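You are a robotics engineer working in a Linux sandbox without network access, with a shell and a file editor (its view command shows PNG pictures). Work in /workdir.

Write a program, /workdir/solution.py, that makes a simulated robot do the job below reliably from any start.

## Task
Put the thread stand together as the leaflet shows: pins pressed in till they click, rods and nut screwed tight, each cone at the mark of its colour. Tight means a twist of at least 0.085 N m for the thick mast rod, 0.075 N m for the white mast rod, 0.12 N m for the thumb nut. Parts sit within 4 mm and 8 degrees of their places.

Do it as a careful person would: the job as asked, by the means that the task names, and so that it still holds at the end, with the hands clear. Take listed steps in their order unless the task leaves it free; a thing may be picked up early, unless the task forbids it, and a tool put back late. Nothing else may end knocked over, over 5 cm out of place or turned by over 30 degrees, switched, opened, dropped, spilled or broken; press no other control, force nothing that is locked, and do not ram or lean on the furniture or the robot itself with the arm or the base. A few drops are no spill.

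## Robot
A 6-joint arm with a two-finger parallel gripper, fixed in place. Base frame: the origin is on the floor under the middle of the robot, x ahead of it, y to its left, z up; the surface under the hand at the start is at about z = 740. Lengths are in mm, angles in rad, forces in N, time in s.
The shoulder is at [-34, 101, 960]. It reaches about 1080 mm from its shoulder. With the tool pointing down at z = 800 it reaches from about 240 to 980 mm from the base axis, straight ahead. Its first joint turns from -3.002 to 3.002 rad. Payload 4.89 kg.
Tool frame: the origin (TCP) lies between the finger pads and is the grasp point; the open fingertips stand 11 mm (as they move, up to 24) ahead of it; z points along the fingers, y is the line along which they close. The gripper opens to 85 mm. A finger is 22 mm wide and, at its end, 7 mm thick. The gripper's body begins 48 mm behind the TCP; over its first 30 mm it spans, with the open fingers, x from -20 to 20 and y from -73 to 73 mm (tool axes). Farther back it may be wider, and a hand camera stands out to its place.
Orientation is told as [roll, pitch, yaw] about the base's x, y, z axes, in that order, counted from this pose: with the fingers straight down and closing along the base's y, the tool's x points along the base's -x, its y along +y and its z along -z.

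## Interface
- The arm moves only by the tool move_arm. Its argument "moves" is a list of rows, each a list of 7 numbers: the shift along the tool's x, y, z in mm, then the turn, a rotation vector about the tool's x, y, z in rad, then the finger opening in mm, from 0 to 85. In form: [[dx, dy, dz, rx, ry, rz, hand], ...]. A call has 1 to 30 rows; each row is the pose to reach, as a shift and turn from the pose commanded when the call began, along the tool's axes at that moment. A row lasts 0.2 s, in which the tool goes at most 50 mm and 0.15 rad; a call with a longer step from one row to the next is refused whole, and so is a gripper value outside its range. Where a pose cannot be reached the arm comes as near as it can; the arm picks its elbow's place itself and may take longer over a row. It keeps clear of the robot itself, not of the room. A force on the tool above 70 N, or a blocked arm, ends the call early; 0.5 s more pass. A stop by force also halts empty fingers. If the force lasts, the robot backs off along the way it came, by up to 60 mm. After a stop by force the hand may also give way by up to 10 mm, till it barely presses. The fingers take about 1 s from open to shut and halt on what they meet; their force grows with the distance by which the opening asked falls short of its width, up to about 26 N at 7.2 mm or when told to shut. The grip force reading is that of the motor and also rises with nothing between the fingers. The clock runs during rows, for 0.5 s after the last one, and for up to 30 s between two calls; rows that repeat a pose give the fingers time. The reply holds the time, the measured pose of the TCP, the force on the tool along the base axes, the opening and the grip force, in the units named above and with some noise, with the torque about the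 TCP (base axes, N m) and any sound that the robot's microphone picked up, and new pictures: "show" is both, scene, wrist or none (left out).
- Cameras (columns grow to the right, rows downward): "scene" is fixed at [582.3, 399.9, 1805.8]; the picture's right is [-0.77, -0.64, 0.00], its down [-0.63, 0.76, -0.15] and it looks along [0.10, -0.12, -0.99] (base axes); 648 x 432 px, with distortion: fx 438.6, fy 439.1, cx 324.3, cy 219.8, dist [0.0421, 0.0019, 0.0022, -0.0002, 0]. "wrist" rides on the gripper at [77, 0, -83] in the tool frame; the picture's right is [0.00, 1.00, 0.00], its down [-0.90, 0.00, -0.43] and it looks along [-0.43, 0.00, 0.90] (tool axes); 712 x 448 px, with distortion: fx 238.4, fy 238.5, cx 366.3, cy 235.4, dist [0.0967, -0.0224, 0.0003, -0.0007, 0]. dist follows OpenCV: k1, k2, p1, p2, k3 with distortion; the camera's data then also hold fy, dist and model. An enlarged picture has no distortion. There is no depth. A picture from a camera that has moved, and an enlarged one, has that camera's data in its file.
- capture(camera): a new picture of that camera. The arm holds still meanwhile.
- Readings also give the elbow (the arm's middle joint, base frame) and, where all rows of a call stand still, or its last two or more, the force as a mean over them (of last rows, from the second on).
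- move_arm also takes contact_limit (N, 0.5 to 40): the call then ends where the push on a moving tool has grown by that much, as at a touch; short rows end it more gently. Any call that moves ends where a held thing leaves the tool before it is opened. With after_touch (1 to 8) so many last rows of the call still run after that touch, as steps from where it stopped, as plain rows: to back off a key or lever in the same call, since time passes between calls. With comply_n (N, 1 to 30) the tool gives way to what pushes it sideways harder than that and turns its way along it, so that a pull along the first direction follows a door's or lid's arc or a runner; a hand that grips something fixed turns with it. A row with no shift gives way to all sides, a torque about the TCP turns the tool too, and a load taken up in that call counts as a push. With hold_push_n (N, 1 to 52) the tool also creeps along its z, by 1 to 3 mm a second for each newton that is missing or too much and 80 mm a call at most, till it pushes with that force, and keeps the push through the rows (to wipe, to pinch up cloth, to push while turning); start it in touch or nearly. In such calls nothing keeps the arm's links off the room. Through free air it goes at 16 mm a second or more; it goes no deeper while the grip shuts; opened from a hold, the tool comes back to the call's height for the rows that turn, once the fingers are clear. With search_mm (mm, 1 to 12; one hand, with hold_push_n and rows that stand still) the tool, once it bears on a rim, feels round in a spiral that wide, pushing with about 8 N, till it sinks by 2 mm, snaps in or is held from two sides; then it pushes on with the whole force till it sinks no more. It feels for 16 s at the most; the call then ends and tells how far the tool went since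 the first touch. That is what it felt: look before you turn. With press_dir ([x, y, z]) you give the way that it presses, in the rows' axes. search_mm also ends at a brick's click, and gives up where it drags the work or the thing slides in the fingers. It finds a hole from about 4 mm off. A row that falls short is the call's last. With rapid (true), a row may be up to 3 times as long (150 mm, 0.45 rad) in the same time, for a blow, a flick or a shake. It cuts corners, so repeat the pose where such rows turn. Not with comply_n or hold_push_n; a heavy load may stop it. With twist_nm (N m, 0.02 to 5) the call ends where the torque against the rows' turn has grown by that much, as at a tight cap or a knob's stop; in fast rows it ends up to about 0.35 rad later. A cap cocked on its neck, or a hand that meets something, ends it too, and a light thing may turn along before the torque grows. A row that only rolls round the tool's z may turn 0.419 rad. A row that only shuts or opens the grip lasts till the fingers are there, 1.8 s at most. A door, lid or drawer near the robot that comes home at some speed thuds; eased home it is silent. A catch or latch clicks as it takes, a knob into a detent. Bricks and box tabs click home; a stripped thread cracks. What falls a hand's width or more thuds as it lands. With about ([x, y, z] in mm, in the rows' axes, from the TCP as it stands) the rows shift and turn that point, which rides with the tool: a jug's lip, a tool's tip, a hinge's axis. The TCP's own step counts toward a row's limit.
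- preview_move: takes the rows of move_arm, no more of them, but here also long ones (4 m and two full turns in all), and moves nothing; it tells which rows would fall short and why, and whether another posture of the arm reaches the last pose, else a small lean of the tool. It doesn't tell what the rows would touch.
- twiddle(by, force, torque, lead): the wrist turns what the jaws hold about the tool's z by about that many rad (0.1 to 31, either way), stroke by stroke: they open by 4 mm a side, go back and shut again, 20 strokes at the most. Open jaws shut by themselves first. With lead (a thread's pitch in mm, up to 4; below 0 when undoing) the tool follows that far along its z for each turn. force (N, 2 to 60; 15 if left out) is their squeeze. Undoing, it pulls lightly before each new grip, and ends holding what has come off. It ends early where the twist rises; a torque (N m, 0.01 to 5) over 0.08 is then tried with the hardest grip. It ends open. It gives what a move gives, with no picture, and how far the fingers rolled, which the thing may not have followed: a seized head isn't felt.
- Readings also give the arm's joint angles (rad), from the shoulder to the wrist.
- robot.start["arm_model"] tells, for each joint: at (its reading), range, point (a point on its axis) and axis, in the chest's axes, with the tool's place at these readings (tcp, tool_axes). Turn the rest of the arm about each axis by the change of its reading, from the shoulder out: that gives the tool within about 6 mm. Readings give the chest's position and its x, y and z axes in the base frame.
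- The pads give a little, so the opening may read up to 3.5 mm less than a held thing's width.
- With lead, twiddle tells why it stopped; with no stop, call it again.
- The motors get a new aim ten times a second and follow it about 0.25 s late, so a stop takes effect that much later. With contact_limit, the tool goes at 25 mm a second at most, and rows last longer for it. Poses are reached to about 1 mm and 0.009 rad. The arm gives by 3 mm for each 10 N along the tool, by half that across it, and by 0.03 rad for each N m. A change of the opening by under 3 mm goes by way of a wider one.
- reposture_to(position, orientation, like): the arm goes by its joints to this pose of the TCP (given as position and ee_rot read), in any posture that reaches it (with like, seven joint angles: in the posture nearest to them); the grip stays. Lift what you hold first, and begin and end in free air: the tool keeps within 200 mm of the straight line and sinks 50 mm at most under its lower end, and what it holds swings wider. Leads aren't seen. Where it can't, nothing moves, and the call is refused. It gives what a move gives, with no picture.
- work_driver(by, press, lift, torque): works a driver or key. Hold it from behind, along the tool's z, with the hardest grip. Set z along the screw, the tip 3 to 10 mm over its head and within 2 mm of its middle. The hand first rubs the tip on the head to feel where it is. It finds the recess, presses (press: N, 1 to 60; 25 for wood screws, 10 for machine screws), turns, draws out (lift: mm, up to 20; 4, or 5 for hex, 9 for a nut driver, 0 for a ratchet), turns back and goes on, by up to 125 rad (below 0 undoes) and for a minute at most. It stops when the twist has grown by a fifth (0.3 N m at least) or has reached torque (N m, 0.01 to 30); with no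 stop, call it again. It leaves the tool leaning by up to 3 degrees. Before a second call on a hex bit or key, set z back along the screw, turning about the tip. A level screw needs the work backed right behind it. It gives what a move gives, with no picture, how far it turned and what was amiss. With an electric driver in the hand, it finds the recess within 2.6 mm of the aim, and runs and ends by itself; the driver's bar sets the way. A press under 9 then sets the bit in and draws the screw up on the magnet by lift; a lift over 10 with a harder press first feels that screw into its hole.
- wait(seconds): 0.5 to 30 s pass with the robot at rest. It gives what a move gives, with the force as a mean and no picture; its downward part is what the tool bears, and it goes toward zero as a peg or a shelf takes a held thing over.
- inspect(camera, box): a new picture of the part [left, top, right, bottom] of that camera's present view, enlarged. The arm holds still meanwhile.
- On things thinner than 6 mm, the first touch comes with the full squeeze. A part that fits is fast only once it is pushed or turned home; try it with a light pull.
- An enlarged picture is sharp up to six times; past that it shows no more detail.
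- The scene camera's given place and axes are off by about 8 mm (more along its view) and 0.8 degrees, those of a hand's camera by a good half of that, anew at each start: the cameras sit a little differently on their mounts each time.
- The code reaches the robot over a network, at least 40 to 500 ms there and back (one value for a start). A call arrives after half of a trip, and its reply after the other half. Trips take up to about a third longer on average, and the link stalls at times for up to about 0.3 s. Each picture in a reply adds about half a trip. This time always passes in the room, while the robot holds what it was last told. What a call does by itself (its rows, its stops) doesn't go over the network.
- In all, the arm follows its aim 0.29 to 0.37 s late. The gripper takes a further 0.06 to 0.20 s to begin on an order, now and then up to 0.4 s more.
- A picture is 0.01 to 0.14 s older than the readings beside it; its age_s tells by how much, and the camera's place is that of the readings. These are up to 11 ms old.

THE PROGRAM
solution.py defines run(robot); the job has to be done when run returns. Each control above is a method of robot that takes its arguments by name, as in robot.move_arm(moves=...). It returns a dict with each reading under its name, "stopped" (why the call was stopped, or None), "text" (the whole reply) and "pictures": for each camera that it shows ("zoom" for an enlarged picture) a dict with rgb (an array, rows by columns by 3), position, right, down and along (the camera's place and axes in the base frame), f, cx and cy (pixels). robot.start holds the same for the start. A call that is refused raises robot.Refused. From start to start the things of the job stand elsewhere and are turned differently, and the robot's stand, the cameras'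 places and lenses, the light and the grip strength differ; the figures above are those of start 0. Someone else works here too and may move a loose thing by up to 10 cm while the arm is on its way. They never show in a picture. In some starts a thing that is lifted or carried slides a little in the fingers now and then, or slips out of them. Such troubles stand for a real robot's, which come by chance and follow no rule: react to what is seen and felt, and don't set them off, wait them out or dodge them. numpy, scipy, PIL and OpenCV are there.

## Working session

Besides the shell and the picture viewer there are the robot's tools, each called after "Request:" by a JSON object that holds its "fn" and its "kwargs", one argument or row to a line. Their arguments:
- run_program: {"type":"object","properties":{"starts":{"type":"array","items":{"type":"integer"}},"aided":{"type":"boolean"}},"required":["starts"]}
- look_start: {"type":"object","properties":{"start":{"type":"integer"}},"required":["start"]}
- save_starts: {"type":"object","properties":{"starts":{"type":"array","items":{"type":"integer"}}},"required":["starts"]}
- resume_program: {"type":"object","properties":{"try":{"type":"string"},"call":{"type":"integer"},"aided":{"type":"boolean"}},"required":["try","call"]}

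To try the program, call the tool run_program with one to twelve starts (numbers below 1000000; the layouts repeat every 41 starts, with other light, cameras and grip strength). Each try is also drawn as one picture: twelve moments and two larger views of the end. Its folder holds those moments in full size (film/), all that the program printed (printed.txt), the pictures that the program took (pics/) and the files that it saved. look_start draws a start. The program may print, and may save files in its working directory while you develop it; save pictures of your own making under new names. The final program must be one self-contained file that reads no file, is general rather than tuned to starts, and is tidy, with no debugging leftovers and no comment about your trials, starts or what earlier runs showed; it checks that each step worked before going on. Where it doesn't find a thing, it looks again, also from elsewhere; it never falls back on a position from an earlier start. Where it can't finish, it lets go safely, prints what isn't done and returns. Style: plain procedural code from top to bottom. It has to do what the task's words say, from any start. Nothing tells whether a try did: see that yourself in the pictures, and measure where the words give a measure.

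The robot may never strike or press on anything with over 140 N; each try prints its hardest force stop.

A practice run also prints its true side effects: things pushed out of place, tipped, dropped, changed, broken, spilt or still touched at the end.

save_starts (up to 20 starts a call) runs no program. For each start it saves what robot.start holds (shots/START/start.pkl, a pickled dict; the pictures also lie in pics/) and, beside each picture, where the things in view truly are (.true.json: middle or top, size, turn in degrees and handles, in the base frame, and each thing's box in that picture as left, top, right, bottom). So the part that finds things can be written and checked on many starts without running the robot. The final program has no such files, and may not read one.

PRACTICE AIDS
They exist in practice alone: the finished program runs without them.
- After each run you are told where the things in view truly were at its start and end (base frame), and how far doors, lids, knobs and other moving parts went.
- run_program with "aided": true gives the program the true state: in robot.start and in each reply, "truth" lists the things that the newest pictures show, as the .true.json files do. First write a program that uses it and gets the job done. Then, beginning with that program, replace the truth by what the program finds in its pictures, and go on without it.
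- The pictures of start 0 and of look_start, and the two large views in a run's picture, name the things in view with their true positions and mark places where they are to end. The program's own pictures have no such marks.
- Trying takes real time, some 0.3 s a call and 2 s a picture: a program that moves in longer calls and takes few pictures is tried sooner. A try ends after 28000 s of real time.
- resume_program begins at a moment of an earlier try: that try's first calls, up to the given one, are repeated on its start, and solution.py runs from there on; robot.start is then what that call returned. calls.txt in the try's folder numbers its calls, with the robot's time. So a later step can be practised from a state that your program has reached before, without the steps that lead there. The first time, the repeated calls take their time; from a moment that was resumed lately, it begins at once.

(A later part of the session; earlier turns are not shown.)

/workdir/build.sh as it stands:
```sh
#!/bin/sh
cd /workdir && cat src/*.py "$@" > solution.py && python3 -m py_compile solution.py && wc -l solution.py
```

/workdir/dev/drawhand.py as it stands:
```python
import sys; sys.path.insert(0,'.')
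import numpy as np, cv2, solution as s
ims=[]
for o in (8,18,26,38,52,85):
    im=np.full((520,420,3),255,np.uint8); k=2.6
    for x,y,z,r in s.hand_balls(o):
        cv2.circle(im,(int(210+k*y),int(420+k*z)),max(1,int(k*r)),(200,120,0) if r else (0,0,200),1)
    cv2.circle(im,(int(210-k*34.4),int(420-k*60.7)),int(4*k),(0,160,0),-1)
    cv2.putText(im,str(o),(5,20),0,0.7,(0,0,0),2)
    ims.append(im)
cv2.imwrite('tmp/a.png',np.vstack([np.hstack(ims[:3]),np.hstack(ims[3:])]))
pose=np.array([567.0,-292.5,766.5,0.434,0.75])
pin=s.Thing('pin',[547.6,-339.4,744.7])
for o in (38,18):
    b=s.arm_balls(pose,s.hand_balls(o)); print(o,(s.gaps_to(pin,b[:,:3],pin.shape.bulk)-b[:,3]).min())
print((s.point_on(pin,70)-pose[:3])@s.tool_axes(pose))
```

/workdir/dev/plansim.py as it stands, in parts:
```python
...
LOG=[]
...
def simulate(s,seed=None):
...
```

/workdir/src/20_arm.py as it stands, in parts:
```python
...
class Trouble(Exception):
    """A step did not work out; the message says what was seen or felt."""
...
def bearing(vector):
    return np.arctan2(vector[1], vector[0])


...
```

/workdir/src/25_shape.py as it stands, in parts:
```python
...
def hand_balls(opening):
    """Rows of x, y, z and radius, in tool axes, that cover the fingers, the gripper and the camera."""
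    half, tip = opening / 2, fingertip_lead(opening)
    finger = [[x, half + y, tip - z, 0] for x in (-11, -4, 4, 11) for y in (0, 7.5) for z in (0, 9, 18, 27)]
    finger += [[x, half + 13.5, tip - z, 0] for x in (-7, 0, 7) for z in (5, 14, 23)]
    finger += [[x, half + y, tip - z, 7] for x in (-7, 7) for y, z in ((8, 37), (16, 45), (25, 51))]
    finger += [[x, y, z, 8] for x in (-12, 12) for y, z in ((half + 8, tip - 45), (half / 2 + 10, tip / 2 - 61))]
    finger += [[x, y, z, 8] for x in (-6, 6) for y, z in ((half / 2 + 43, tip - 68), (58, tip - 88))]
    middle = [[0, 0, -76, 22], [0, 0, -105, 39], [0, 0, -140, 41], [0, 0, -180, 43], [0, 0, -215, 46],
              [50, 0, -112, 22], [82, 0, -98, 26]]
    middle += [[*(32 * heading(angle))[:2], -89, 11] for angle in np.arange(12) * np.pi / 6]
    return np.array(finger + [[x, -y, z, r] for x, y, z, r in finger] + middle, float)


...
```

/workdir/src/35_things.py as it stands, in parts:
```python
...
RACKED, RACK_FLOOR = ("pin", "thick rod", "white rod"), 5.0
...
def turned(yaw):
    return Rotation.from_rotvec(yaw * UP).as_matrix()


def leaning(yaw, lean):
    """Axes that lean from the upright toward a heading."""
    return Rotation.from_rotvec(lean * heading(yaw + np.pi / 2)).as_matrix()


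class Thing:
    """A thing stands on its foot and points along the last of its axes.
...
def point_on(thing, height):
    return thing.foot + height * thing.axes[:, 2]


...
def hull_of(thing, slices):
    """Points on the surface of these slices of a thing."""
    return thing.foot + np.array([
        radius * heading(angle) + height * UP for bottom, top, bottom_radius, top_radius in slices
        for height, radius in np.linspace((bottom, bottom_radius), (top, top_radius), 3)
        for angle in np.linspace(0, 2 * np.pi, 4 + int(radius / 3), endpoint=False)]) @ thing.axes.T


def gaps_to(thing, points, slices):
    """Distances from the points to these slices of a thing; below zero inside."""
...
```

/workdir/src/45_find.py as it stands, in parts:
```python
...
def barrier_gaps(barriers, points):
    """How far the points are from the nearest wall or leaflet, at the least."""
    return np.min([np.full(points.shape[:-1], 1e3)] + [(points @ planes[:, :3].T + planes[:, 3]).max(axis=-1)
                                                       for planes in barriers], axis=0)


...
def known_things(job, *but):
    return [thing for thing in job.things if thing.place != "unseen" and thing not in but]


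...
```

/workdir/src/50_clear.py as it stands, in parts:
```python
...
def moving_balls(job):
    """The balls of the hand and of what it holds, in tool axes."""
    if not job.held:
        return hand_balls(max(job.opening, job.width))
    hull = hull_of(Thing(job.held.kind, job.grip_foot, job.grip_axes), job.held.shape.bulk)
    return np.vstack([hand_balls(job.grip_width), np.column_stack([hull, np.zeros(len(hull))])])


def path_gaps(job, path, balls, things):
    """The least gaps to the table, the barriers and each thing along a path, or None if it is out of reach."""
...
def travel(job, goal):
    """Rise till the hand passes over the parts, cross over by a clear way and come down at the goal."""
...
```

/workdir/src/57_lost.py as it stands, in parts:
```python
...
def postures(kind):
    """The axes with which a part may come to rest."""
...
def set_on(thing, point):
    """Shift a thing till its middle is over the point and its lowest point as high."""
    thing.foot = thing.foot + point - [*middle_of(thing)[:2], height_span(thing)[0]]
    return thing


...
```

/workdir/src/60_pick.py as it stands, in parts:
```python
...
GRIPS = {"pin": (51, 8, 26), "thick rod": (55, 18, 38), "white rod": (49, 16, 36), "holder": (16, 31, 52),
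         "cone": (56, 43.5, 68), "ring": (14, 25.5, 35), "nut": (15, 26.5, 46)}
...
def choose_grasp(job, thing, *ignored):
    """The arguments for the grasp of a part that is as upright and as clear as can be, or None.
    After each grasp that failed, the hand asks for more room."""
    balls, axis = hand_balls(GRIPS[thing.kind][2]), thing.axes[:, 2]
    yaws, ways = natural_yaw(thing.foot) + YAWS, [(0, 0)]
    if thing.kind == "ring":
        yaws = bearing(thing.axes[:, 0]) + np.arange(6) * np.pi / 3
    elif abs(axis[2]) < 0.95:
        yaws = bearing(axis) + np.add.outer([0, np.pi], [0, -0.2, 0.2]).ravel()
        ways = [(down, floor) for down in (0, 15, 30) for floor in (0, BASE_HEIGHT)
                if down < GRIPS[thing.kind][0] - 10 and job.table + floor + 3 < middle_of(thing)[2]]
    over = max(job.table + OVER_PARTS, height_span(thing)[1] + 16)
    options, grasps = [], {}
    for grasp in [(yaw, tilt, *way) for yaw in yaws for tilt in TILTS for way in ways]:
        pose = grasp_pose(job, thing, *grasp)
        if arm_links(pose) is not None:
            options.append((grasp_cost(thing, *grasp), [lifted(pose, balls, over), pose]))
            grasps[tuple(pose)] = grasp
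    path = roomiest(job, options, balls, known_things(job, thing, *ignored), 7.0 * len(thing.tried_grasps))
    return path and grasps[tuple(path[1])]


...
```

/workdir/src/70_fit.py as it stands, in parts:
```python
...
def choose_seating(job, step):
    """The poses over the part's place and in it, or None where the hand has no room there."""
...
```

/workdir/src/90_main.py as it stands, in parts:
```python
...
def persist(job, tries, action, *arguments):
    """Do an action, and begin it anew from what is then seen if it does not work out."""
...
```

View /workdir/tmp/a.png

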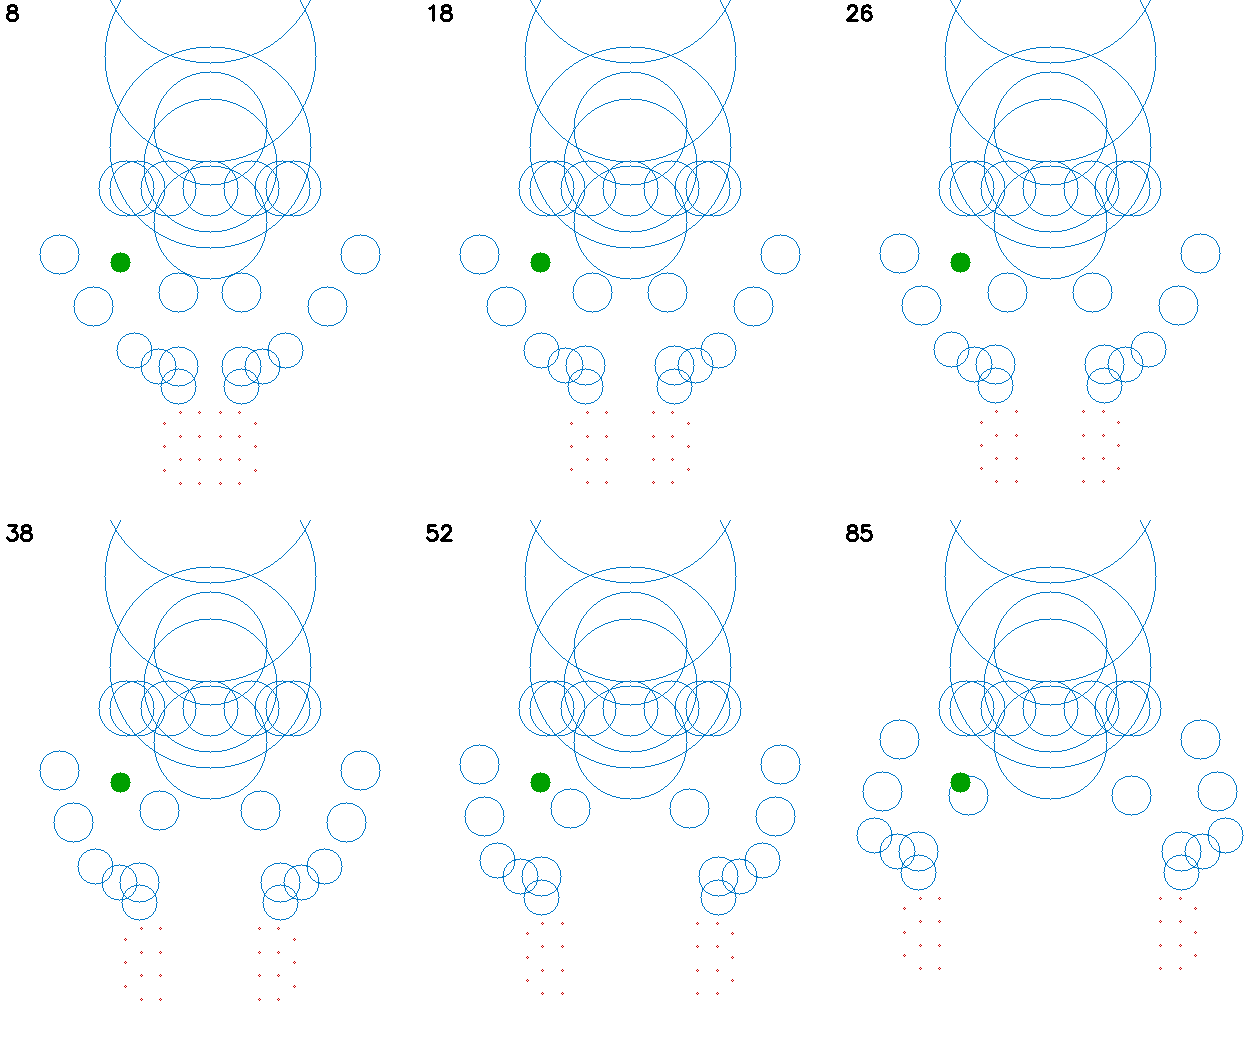

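```bash
cd /workdir && python3 - <<'EOF'
p='src/20_arm.py'; t=open(p).read()
old="""    finger += [[x, y, z, 8] for x in (-6, 6) for y, z in ((half / 2 + 43, tip - 68), (58, tip - 88))]
"""
new="""    finger += [[x, y, z, 8] for x in (-6, 6) for y, z in (
        (half / 2 + 43, tip - 68), (58, tip - 88), (0.75 * half + 14, 0.8 * tip - 56), (0.75 * half + 30, tip - 61),
        (half / 2 + 27, 0.75 * tip - 65), (half / 4 + 42, tip - 80), (half / 4 + 26, tip / 2 - 76), (45, tip - 97))]
"""
assert old in t; open(p,'w').write(t.replace(old,new))
p='src/60_pick.py'; t=open(p).read()
old="""    balls, axis = hand_balls(GRIPS[thing.kind][2]), thing.axes[:, 2]
"""
new="""    balls, axis = np.vstack([hand_balls(opening) for opening in GRIPS[thing.kind][1:]]), thing.axes[:, 2]
"""
assert old in t; open(p,'w').write(t.replace(old,new))
EOF
./build.sh && python3 dev/drawhand.py; sed -n 1,80p dev/plansim.py; nproc
```

```text
1942 solution.py
38 3.278418874266082
18 1.4630292450660072
[ -5.54612717 -34.39418344 -60.70824177]
"""planning-only simulation: ideal arm and ideal eyes; optional random shove of one loose thing"""
import sys,io,contextlib
exec(open('dev/dv.py').read())
LOG=[]
def move(job,*waypoints,**k):
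    for w in waypoints:
        if arm_links(np.array(w,float)) is None: LOG.append('UNREACH')
        job.pose=np.array(w,float)
    job.tcp,job.axes=job.pose[:3].copy(),tool_axes(job.pose)
    if job.held: job.held.foot,job.held.axes=job.tcp+job.axes@job.grip_foot,job.axes@job.grip_axes
def set_fingers(job,o):
    job.opening=float(o); job.width=float(o)
    if o==0 and job.near is not None: job.width=GRIPS[job.near.kind][1]
def refresh(job): pass
def pinpoint(job,thing): job.near=thing
def measure_grip(job,**k): return True
def locate_stand(job): pass
def give_way(job,*a): pass
def shows_in_place(job,step): step.part.foot=seat_point(step,SEATS[step.kind][2]); return True
def search(job,thing,seat):
    draw_back(job); swing_to(job,job.parking); swing_to(job,job.base.foot); thing.place='loose'
def feel_into_place(job,step):
    yaw=job.pose[3]+(spoke_error(job,job.held) if step.kind=='ring' else 0)
    move(job,holding_pose(job,seat_point(step,SEATS[step.kind][1]),yaw)); step.fast=step.kind=='pin'; return True
def take_hand_picture(*a): return None
def confirm(*a,**k): return True
def screw_tight(job,step):
    come_over(job,step.part,natural_yaw(step.part.foot)+1.2); step.part.foot=seat_point(step,SEATS[step.kind][2]); rise_from(job,step.part)
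_put=put_on_table
def put_on_table(job):
    LOG.append('put '+job.held.name); t=job.held; _put(job); job.pose[2]+=0
_move0=move
def move(job,*w,**k):
    if k.get('contact_limit')==2.5: w=[shifted(job.pose,-20*UP)]
    return _move0(job,*w,**k)
def shove(job,rng):
    for _ in range(200):
        c=[t for t in job.things if (t.place=='loose' and t.kind not in (*RACKED,'rack')) or (t is job.base and not any(o.place=='done' for o in job.things[2:]))]
        if not c: return
        t=c[rng.integers(len(c))]; d=rng.uniform(50,100)*heading(rng.uniform(0,7)); p=t.foot+d; r=t.shape.bulk[:,2].max()
        if (all(np.dot(s[:3],p)+s[3]<-r-5 for s in job.table_sides) and barrier_gaps(job.barriers,p+UP)>r+10 and np.hypot(*(p-SHOULDER)[:2])<1085
            and all(gaps_to(o,p+6*UP,o.shape.bulk)>r+8 for o in known_things(job,t))):
            t.foot=p; LOG.append(f'shove {t.name} {np.round(p[:2])}'); return
def simulate(s,seed=None):
    d=pickle.load(open(f'tmp/lay/{s}.pkl','rb')); LOG.clear()
    job=SimpleNamespace(robot=SimpleNamespace(Refused=KeyError),held=None,opening=85.,width=85.,near=None,**{k:v for k,v in d.items() if k!='things'})
    job.things=[Thing(*t) for t in d['things']]; job.base,job.rack=job.things[:2]
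    move(job,within_reach(hand_pose(job.base.foot+190*UP,natural_yaw(job.base.foot))))
    job.parking=drawn_in_pose(job,-0.3)
    steps=leaflet_steps(); rng=np.random.default_rng(seed); when=-2 if seed is None else rng.integers(-1,12)
    out=io.StringIO()
    try:
        with contextlib.redirect_stdout(out):
            if when==-1: shove(job,rng)
            for thing in far_parts(job): persist(job,8,bring_nearer,thing)
            for i,_ in enumerate(steps):
                if when==i: shove(job,rng); LOG.append(f'@{i}')
                persist(job,4,do_step,next_step(job,steps))
            check_stand(job,steps); withdraw(job)
        r='ok'
    except Trouble as e: r=f'FAIL {e}'
    print(s,seed,r,'|',*LOG,'|',*dict.fromkeys(out.getvalue().replace('Trying again: ','').split('\n')),flush=True)
    return job
if __name__=='__main__':
    lays=sorted(int(os.path.basename(x)[:-4]) for x in glob.glob('tmp/lay/*.pkl'))
    part,parts=int(sys.argv[1]),int(sys.argv[2])
    for seed in [None if a=='-' else int(a) for a in sys.argv[3:]]:
        for s in lays[part::parts]: simulate(s,None if seed is None else seed*1000+s)
2Traceback (most recent call last):
  File "<stdin>", line 8, in <module>
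AssertionError
```

View /workdir/tmp/a.png

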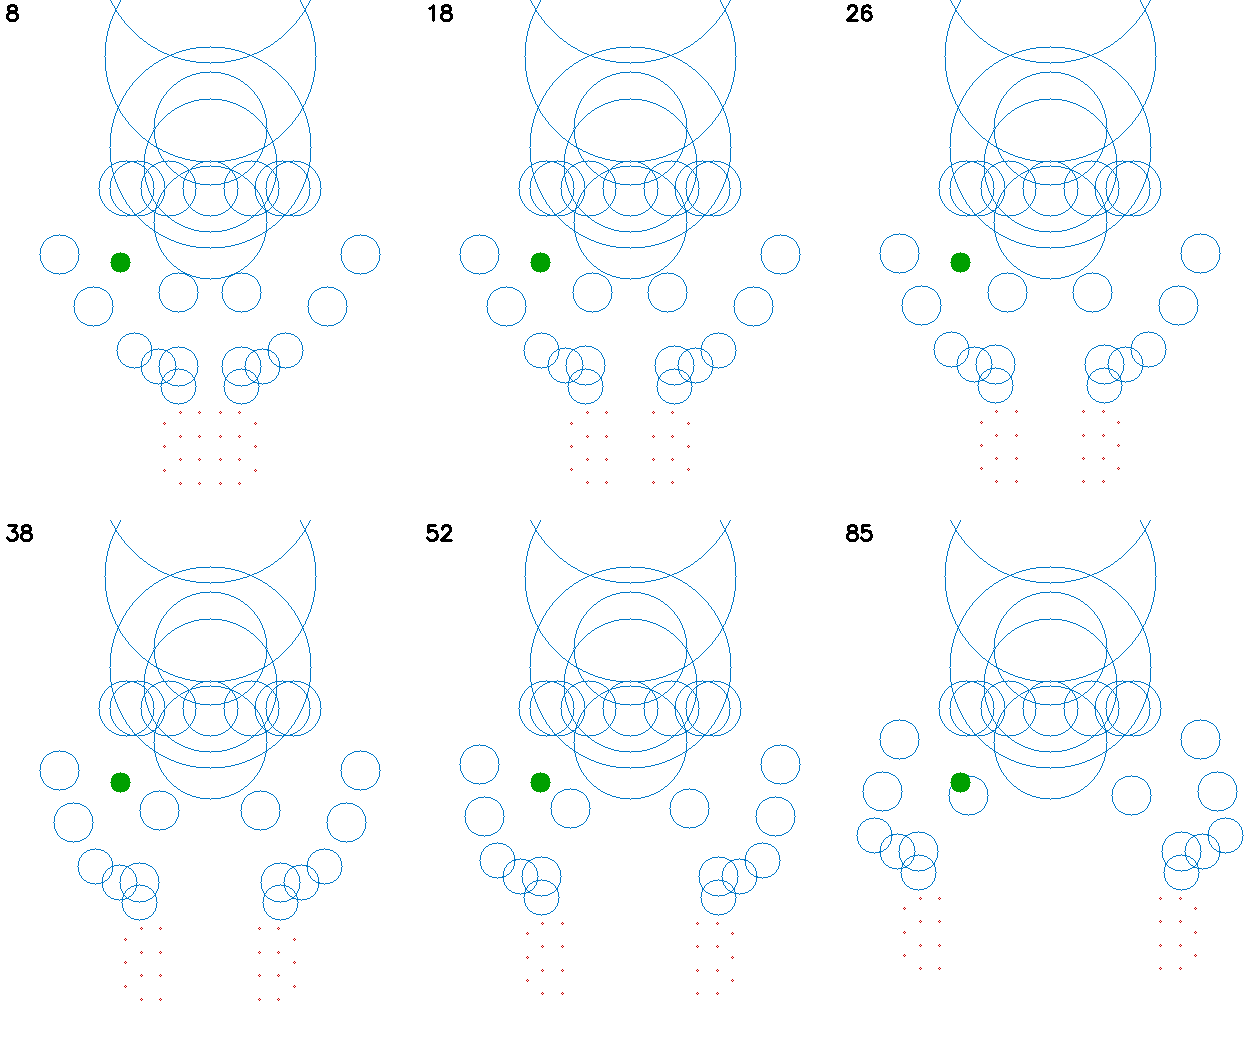

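```bash
cd /workdir && python3 - <<'EOF'
p='src/25_shape.py'; t=open(p).read()
old="""    finger += [[x, y, z, 8] for x in (-6, 6) for y, z in ((half / 2 + 43, tip - 68), (58, tip - 88))]
"""
new="""    finger += [[x, y, z, 8] for x in (-6, 6) for y, z in (
        (half / 2 + 43, tip - 68), (58, tip - 88), (0.75 * half + 14, 0.8 * tip - 56), (0.75 * half + 30, tip - 61),
        (half / 2 + 27, 0.75 * tip - 65), (half / 4 + 42, tip - 80), (half / 4 + 26, tip / 2 - 76), (45, tip - 97))]
"""
assert old in t; open(p,'w').write(t.replace(old,new))
p='src/60_pick.py'; t=open(p).read()
old="""    balls, axis = hand_balls(GRIPS[thing.kind][2]), thing.axes[:, 2]
"""
new="""    balls, axis = np.vstack([hand_balls(opening) for opening in GRIPS[thing.kind][1:]]), thing.axes[:, 2]
"""
assert old in t; open(p,'w').write(t.replace(old,new))
EOF
./build.sh && python3 dev/drawhand.py; cat dev/mklay.py | head -30; ls tmp/lay | wc -l
```

```text
1944 solution.py
38 -9.87914731350772
18 -8.937660032960121
[ -5.54612717 -34.39418344 -60.70824177]
"""cache each run's first view of the room: things, barriers, bare spots"""
import sys,re; sys.path.insert(0,'dev')
from t_spots import *
done={os.path.basename(x)[:-4] for x in glob.glob('tmp/lay/*.pkl')}
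for run in sorted(sum([glob.glob(f'runs/{r}_*') for r in sys.argv[1:]],[])):
    run=run[5:]; s=run.split('start')[1]
    if s in done: continue
    done.add(s)
    tr=open(f'runs/{run}/trace.txt').read()
    f=pics_of(run); cz=load_pic(f'runs/{run}/pics/000_scene.png')['position']
    scene=[i for i,x in enumerate(f[:30]) if np.linalg.norm(np.array(json.load(open(x[:-4]+'.json'))['position'])-cz)<1]
    n=next(i for i in range(99) if i not in scene)
    try: first=mosaic(run,f[:n],np.zeros(6))
    except StopIteration: done.discard(s); continue
    m=re.search(r'<base done \[(.*?)\]',tr); foot=np.array(m.group(1).split(),float) if m else np.array([693,423,740.])
    seen=find_base(first,foot,150,740)
    if np.linalg.norm((foot-seen.foot)[:2])>35: print(run,'base moved'); continue
    first.centre=first.centre+foot-seen.foot
    job=SimpleNamespace(table=foot[2],barriers=[])
    job.things=[Thing(k,foot,colour=c,place='unseen') for k,c in [('base',None),('rack',None),*((s.kind,s.colour) for s in leaflet_steps())]]
    job.base,job.rack=job.things[:2]; job.base.axes,job.base.place=seen.axes,'done'
    map_room(job,first); spot_rack(job,first); first.arm_pose=np.array([300,-600,1040,-1.,0])
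    for t in likely_parts(job,first,job.base.foot,TABLE_REACH): note_sighting(job,t)
    print(run,[t.name for t in job.things if t.place=='unseen'],len(job.barriers),flush=True)
    pickle.dump(dict(table=job.table,barriers=job.barriers,table_sides=job.table_sides,bare_spots=job.bare_spots,things=[(t.kind,t.foot,t.axes,t.colour,t.place) for t in job.things]),open(f'tmp/lay/{s}.pkl','wb'))
38
```

View /workdir/tmp/a.png

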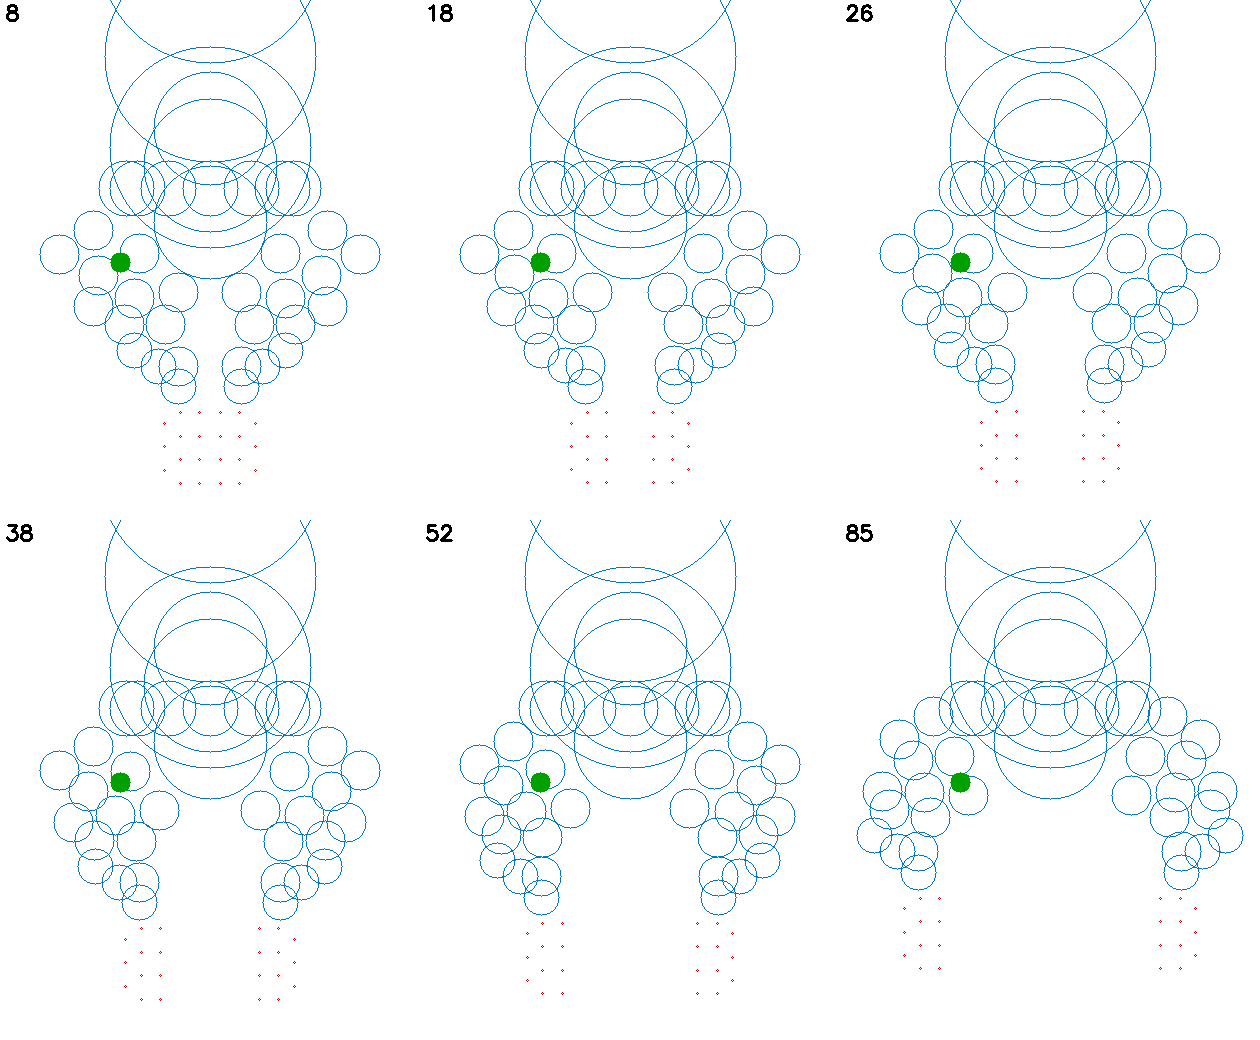

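```bash
cd /workdir && python3 dev/mklay.py 031 2>&1 | tail -5; (OMP_NUM_THREADS=1 python3 dev/plansim.py 0 2 - > tmp/ps0.txt 2>&1 &  OMP_NUM_THREADS=1 python3 dev/plansim.py 1 2 - > tmp/ps1.txt 2>&1; wait); cat tmp/ps0.txt tmp/ps1.txt | cut -c1-160 | grep -v "ok | |$"; cat tmp/ps0.txt tmp/ps1.txt | wc -l; cat dev/dropper.py
```

```text
031_start39 [] 3
031_start40 [] 3
031_start68 [] 3
031_start69 [] 2
031_start99 [] 3
0 None ok | | 
14 None ok | | 
16 None ok | | 
18 None ok | | 
20 None ok | | 
22 None ok | | 
24 None ok | | 
26 None ok | put holder | 
28 None ok | put green cone put holder | the green cone was in the way. 
30 None ok | | 
32 None ok | put green cone | the green cone was in the way. 
34 None ok | | 
36 None ok | | 
38 None ok | | 
40 None ok | | 
43 None ok | | 
45 None ok | | 
47 None ok | | 
49 None ok | | 
51 None ok | | 
53 None ok | | 
56 None ok | | 
58 None ok | | 
60 None ok | | 
69 None ok | put green cone put holder | the green cone was in the way. 
13 None ok | put red cone | 
15 None ok | | 
17 None ok | | 
19 None ok | | 
21 None ok | | 
23 None ok | | 
25 None ok | | 
27 None ok | put green cone put red cone | the green cone was in the way. 
29 None ok | | 
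31 None ok | | 
33 None ok | | 
35 None ok | | 
37 None ok | | 
39 None ok | | 
42 None ok | | 
44 None ok | | 
46 None ok | | 
48 None ok | | 
50 None ok | | 
52 None ok | | 
55 None ok | | 
57 None ok | | 
59 None ok | | 
68 None ok | put green cone put red cone | the green cone was in the way. 
99 None ok | | 
50


# ======== practice: let each part fall once while it is being carried
_D={'done':set(),'rng':None}
_send_rows=send_rows
def send_rows(job,poses,**options):
    if _D['rng'] is None: _D['rng']=np.random.default_rng(int(abs(job.tcp[0]+job.robot.start['pictures']['scene']['position'][0])*100)+SEED)
    rng=_D['rng']; th=job.held
    if (th and id(th) not in _D['done'] and th.kind in KINDS and not options and len(poses)>5 and height_span(th)[0]>job.table+40):
        _D['done'].add(id(th))
        if rng.random()<CHANCE:
            k=rng.integers(2,len(poses)); poses=[np.array(p) for p in poses[:k]]; keep=job.opening
            job.held=None; _send_rows(job,poses+[poses[-1]]*2)
            if rng.random()<TILTED: _send_rows(job,[poses[-1]+[0,0,3*i,0,0.1*i] for i in (1,2,3,3)])
            w=job.grip_width+4; a=rng.uniform(-6,6)
            note_reply(job,job.robot.move_arm(moves=[[i*a,0,0,0,0,0,w] for i in (1,2,3,4)])); adopt_measured_pose(job)
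            set_fingers(job,0); job.held=th; note_reply(job,job.reply); check_held(job)
            return 'dropped'
    return _send_rows(job,poses,**options)
```

```bash
cd /workdir && cat > dev/dropsim.py <<'EOF'
"""planning-only simulation with one part dropped somewhere"""
import sys
src=open('dev/plansim.py').read().split("if __name__")[0].replace("persist(job,4,do_step","persist(job,10,do_step")
exec(src)
STATE={}
_seat=seat_part
def drop(job,rng):
    t=job.held; others=known_things(job,t)
    for _ in range(3000):
        a=job.base.foot if rng.random()<0.6 else job.base.foot+rng.random()*(t.first_foot-job.base.foot)
        p=np.array([*(a[:2]+rng.normal(size=2)*80),job.table])
        ps=postures(t.kind); axes=ps[rng.integers(len(ps))] if t.kind!='ring' else turned(rng.uniform(0,6))
        if t.kind in ('cone','holder','nut') and rng.random()<0.15: axes=leaning(0,np.pi)
        if t.kind in RACKED and axes[2,2]>0.9: continue
        if np.hypot(*(p-job.base.foot)[:2])<80: p[2]+=16
        g=set_on(Thing(t.kind,p,axes,t.colour),p)
        h=np.vstack([hull_of(g,g.shape.bulk),[point_on(g,x) for x in np.linspace(0,g.shape.height,12)]])
        if (all(gaps_to(o,h,o.shape.bulk).min()>-0.1 for o in others) and barrier_gaps(job.barriers,h).min()>0
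            and all(np.dot(s[:3],p)+s[3]<-5 for s in job.table_sides)):
            t.foot,t.axes,t.place=g.foot,g.axes,'unseen'; job.held=None
            LOG.append(f'DROP {t.name} rel{np.round((p-job.base.foot)@job.base.axes).astype(int).tolist()} lean{np.degrees(np.arccos(axes[2,2])):.0f} yaw{np.degrees(bearing(axes[:,2]@job.base.axes)):.0f} wall{barrier_gaps(job.barriers,h).min():.0f} rack{gaps_to(job.rack,h,job.rack.shape.bulk).min():.0f}')
            raise Trouble('dropped')
def seat_part(job,step):
    STATE['n']+=1
    if STATE['n']==STATE['when']:
        path=choose_seating(job,step)
        if path is not None: travel(job,path[0])
        drop(job,STATE['rng'])
    if STATE['n']>STATE['when']: 
        r=_seat(job,step); raise StopIteration
    return _seat(job,step)
if __name__=='__main__':
    lays=sorted(int(os.path.basename(x)[:-4]) for x in glob.glob('tmp/lay/*.pkl'))
    part,parts=int(sys.argv[1]),int(sys.argv[2])
    for seed in map(int,sys.argv[3:]):
        for s in lays[part::parts]:
            rng=np.random.default_rng(seed*1000+s); STATE.update(n=0,when=rng.integers(1,14),rng=rng)
            try: print('seed',seed,end=' '); simulate(s)
            except StopIteration: print(s,'ok |',*LOG,flush=True)
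EOF
(OMP_NUM_THREADS=1 timeout 560 python3 dev/dropsim.py 0 2 1 2 3 4 > tmp/ps0.txt 2>&1 &  OMP_NUM_THREADS=1 timeout 560 python3 dev/dropsim.py 1 2 1 2 3 4 > tmp/ps1.txt 2>&1; wait); cat tmp/ps0.txt tmp/ps1.txt | cut -c1-260 | grep -v " ok |"; cat tmp/ps0.txt tmp/ps1.txt | wc -l
```

```text
seed 1 36 None FAIL there is no room to grip the holder | DROP holder rel[-11, 121, 0] lean98 yaw-5 wall363 rack66 | dropped. there is no room to grip the holder. 
seed 1 40 None FAIL there is no room to grip the pin | DROP pin rel[-188, 124, 0] lean90 yaw-125 wall289 rack5 | dropped. there is no room to grip the pin. 
seed 1 49 None FAIL there is no room to grip the nut | DROP nut rel[77, 80, 0] lean90 yaw138 wall262 rack157 | dropped. there is no room to grip the nut. 
seed 1 53 None FAIL there is no room to grip the pin | DROP pin rel[56, 17, 16] lean90 yaw150 wall275 rack141 | dropped. there is no room to grip the pin. 
seed 1 58 None FAIL there is no clear way for the arm | DROP nut rel[6, -126, 0] lean90 yaw-102 wall174 rack192 put nut put nut put nut put nut put nut put nut put nut put nut put nut | dropped. there is no clear way for the arm. 
seed 2 0 None FAIL there is no room to grip the pin | DROP pin rel[-27, 1, 16] lean90 yaw101 wall228 rack88 | dropped. there is no room to grip the pin. 
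seed 2 18 None FAIL there is no room to grip the pin | DROP pin rel[8, 33, 16] lean90 yaw106 wall277 rack89 | dropped. there is no room to grip the pin. 
seed 1 17 None FAIL there is no clear way for the arm | DROP nut rel[-107, -81, 0] lean90 yaw100 wall175 rack70 put nut put nut put nut put nut put nut put nut put nut put nut put nut | dropped. there is no clear way for the arm. 
seed 1 19 None FAIL there is no room to grip the holder | DROP holder rel[116, 10, 0] lean98 yaw-78 wall220 rack252 | dropped. there is no room to grip the holder. 
seed 1 35 None FAIL there is no room to grip the pin | DROP pin rel[18, -17, 16] lean90 yaw45 wall346 rack166 | dropped. there is no room to grip the pin. 
seed 1 52 None FAIL the place is out of reach | DROP red cone rel[321, -71, 0] lean94 yaw16 wall16 rack406 | dropped. the place is out of reach. 
seed 2 15 None FAIL there is no room to grip the white rod | DROP white rod rel[-74, -7, 16] lean90 yaw106 wall193 rack54 | dropped. there is no room to grip the white rod. 
seed 2 19 None FAIL there is no room to grip the pin | DROP pin rel[-12, 98, 0] lean90 yaw-161 wall348 rack110 | dropped. there is no room to grip the pin. 
seed 2 23 None FAIL there is no room to grip the holder | DROP holder rel[-121, 41, 0] lean98 yaw41 wall234 rack13 | dropped. there is no room to grip the holder. 
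seed 2 44 None FAIL there is no room to grip the holder | DROP holder rel[-10, 41, 16] lean98 yaw97 wall290 rack108 | dropped. there is no room to grip the holder. 
77
```

```bash
cd /workdir && for d in runs/02[0-9]_* runs/03*; do [ -f $d/trace.txt ] || continue; if grep -q "def send_rows" $d/solution.py && ! grep -q "practice: let each part" $d/solution.py; then awk -v d=$d '/ DROP /{print d, $0; f=1} f&&/> pick_up|NOTE found/{ if($0~/pick_up/){print "     ",$0; f=0}}' $d/trace.txt | cut -c1-190; fi; done
```

```text
runs/024_start0 [660]   DROP the ring slipped out of the fingers tcp [552.2  29.9 791.6] base [723.  266.3 740.5] {('thread guide ring', 547.0, 35.0, 746.0, 0)}
      [692]   > pick_up <ring loose [548.   35.2 740. ] lean0.1>
runs/024_start14 [479]     DROP the red cone slipped out of the fingers tcp [710.3 379.5 865. ] base [667.7 172.5 740.3] {('red thread cone', 708.0, 387.0, 782.0, 0)}
      [504]   > pick_up <red cone loose [708.1 385.9 740.1] lean0.1>
runs/024_start15 [325]       DROP the holder slipped out of the fingers tcp [720.  332.5 816.8] base [667.7 341.7 740.1] {('cone holder', 718.0, 332.0, 774.0, 0), ('cone holder', 633.0, 302.
      [367]   > pick_up <red cone loose [731.1 506.3 740.1] lean0.0>
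runs/024_start15 [614]     DROP the ring slipped out of the fingers tcp [434.5  -1.  846.2] base [667.8 341.8 740.1] {('thread guide ring', 437.0, 13.0, 746.0, 0)}
      [646]   > pick_up <ring loose [438.   12.1 739.5] lean0.3>
runs/025_start45 [512]     DROP the ring slipped out of the fingers tcp [477.7 169.7 877.2] base [677.8 367.7 739.9] {('thread guide ring', 470.0, 173.0, 746.0, 0)}
      [537]   > pick_up <ring loose [470.4 171.6 739.4] lean0.8>
runs/027_start48 [1385]   DROP the nut slipped out of the fingers tcp [739.6 404.9 935.2] base [644.4 261.3 739.9] {('thumb nut', 689.0, 365.0, 937.0, 0)}
runs/028_start42 [357]     DROP the blue cone slipped out of the fingers tcp [761.6 498.7 858.8] base [677.3 299.4 740. ] {('blue thread cone', 757.0, 501.0, 782.0, 0)}
      [382]   > pick_up <blue cone loose [757.1 501.7 740. ] lean0.0>
runs/029_start21 [386]     DROP the red cone slipped out of the fingers tcp [ 923.8 -245.1  919.8] base [ 720.9 -364.6  740.1] set()
      [411]   > pick_up <red cone loose [ 924.5 -244.3  739.7] lean0.1>
runs/029_start24 [405]     DROP the green cone slipped out of the fingers tcp [265.6 784.2 875.2] base [360.6 602.2 739.9] set()
      [427]   > pick_up <green cone loose [288.3 780.2 764.9] lean94.3>
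runs/029_start28 [713]     DROP the ring slipped out of the fingers tcp [621.1 344.8 961.6] base [704.2 438.9 740.1] set()
      [735]   > pick_up <ring loose [531.6 246.4 740. ] lean0.3>
runs/031_start35 [44]     DROP the thick rod slipped out of the fingers tcp [ 602.5 -172.7  918.8] base [ 603.3 -172.6  739.7] set()
      [69]   > pick_up <thick rod loose [ 613.  -279.4  748.8] lean90.0>
runs/031_start38 [365]       DROP the holder slipped out of the fingers tcp [659.1 347.1 829.7] base [678.5 297.3 739.9] set()
      [390]   > pick_up <holder loose [852.8 404.5 739.9] lean0.0>
runs/031_start40 [421]     DROP the green cone slipped out of the fingers tcp [ 845.8 -487.2  863.3] base [ 597.6 -464.   739.7] set()
      [452]   > pick_up <green cone loose [ 849.1 -486.   739.6] lean0.1>
```

```bash
cd /workdir && cat > dev/dropdbg.py <<'EOF'
import sys,traceback
exec(open('dev/dropsim.py').read().split("\nif __name__=='__main__':\n    lays")[0])
seed,s=int(sys.argv[1]),int(sys.argv[2])
_tr=travel
def travel(job,goal):
    try: return _tr(job,goal)
    except Trouble as e:
        st=[f.name for f in traceback.extract_stack()[-4:-1]]
        balls,things=moving_balls(job),known_things(job,job.held)
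        g=[path_gaps(job,[p],balls,things) for p in (job.pose,goal)]
        print('TRAVEL',st,e,job.pose.round(2),goal.round(2),job.held and job.held.name,[None if x is None else x.round().min() for x in g],file=sys.stderr); raise
_cg=choose_grasp
def choose_grasp(job,thing,*a):
    r=_cg(job,thing,*a)
    if thing.axes[2,2]<0.9: print('GRASP',thing.name,thing.foot.round(),thing.axes[:,2].round(2),r and np.round(r,2),file=sys.stderr)
    return r
rng=np.random.default_rng(seed*1000+s); STATE.update(n=0,when=rng.integers(1,14),rng=rng)
try: simulate(s)
except StopIteration: print('ok',LOG)
EOF
python3 dev/dropdbg.py 1 58 2>&1 | cut -c1-220 | head -20;  python3 dev/dropdbg.py 1 52 2>&1 | cut -c1-220 | head -8
```

```text
GRASP nut [801. 386. 753.] [ 1. -0.  0.] [3.14 0.3  0.   0.  ]
GRASP nut [801. 386. 753.] [ 1. -0.  0.] [3.14 0.3  0.   0.  ]
TRAVEL ['seat_part', 'put_on_table', 'put_on_table'] there is no clear way for the arm [816.89 384.02 792.19   3.14   0.3 ] [535.36 439.71 871.19   0.89   0.3 ] nut [np.float64(25.0), np.float64(57.0)]
TRAVEL ['seat_part', 'put_on_table', 'put_on_table'] there is no clear way for the arm [816.89 384.02 792.19   3.14   0.3 ] [535.36 439.71 871.19   0.89   0.3 ] nut [np.float64(25.0), np.float64(57.0)]
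TRAVEL ['seat_part', 'put_on_table', 'put_on_table'] there is no clear way for the arm [816.89 384.02 792.19   3.14   0.3 ] [535.36 439.71 871.19   0.89   0.3 ] nut [np.float64(25.0), np.float64(57.0)]
TRAVEL ['seat_part', 'put_on_table', 'put_on_table'] there is no clear way for the arm [816.89 384.02 792.19   3.14   0.3 ] [535.36 439.71 871.19   0.89   0.3 ] nut [np.float64(25.0), np.float64(57.0)]
TRAVEL ['seat_part', 'put_on_table', 'put_on_table'] there is no clear way for the arm [816.89 384.02 792.19   3.14   0.3 ] [535.36 439.71 871.19   0.89   0.3 ] nut [np.float64(25.0), np.float64(57.0)]
TRAVEL ['seat_part', 'put_on_table', 'put_on_table'] there is no clear way for the arm [816.89 384.02 792.19   3.14   0.3 ] [535.36 439.71 871.19   0.89   0.3 ] nut [np.float64(25.0), np.float64(57.0)]
TRAVEL ['seat_part', 'put_on_table', 'put_on_table'] there is no clear way for the arm [816.89 384.02 792.19   3.14   0.3 ] [535.36 439.71 871.19   0.89   0.3 ] nut [np.float64(25.0), np.float64(57.0)]
TRAVEL ['seat_part', 'put_on_table', 'put_on_table'] there is no clear way for the arm [816.89 384.02 792.19   3.14   0.3 ] [535.36 439.71 871.19   0.89   0.3 ] nut [np.float64(25.0), np.float64(57.0)]
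TRAVEL ['seat_part', 'put_on_table', 'put_on_table'] there is no clear way for the arm [816.89 384.02 792.19   3.14   0.3 ] [535.36 439.71 871.19   0.89   0.3 ] nut [np.float64(25.0), np.float64(57.0)]
58 None FAIL there is no clear way for the arm | DROP nut rel[6, -126, 0] lean90 yaw-102 wall174 rack192 put nut put nut put nut put nut put nut put nut put nut put nut put nut | dropped. there is no clear way for the ar
GRASP red cone [145. 780. 766.] [-0.99  0.13 -0.07] [ 6.15 -0.6  15.    0.  ]
TRAVEL ['persist', 'do_step', 'pick_up'] the place is out of reach [ 258.7   381.34 1039.5     0.77    0.  ] [ 92.79 786.59 862.85  -0.13  -0.3 ] None [np.float64(154.0), np.float64(-13.0)]
GRASP red cone [145. 780. 766.] [-0.99  0.13 -0.07] [ 6.15 -0.6  15.    0.  ]
TRAVEL ['persist', 'do_step', 'pick_up'] the place is out of reach [ 258.7   381.34 1039.5     0.77    0.  ] [ 92.79 786.59 862.85  -0.13  -0.3 ] None [np.float64(154.0), np.float64(-13.0)]
GRASP red cone [145. 780. 766.] [-0.99  0.13 -0.07] [ 6.15 -0.6  15.    0.  ]
TRAVEL ['persist', 'do_step', 'pick_up'] the place is out of reach [ 258.7   381.34 1039.5     0.77    0.  ] [ 92.79 786.59 862.85  -0.13  -0.3 ] None [np.float64(154.0), np.float64(-13.0)]
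GRASP red cone [145. 780. 766.] [-0.99  0.13 -0.07] [ 6.15 -0.6  15.    0.  ]
TRAVEL ['persist', 'do_step', 'pick_up'] the place is out of reach [ 258.7   381.34 1039.5     0.77    0.  ] [ 92.79 786.59 862.85  -0.13  -0.3 ] None [np.float64(154.0), np.float64(-13.0)]
```

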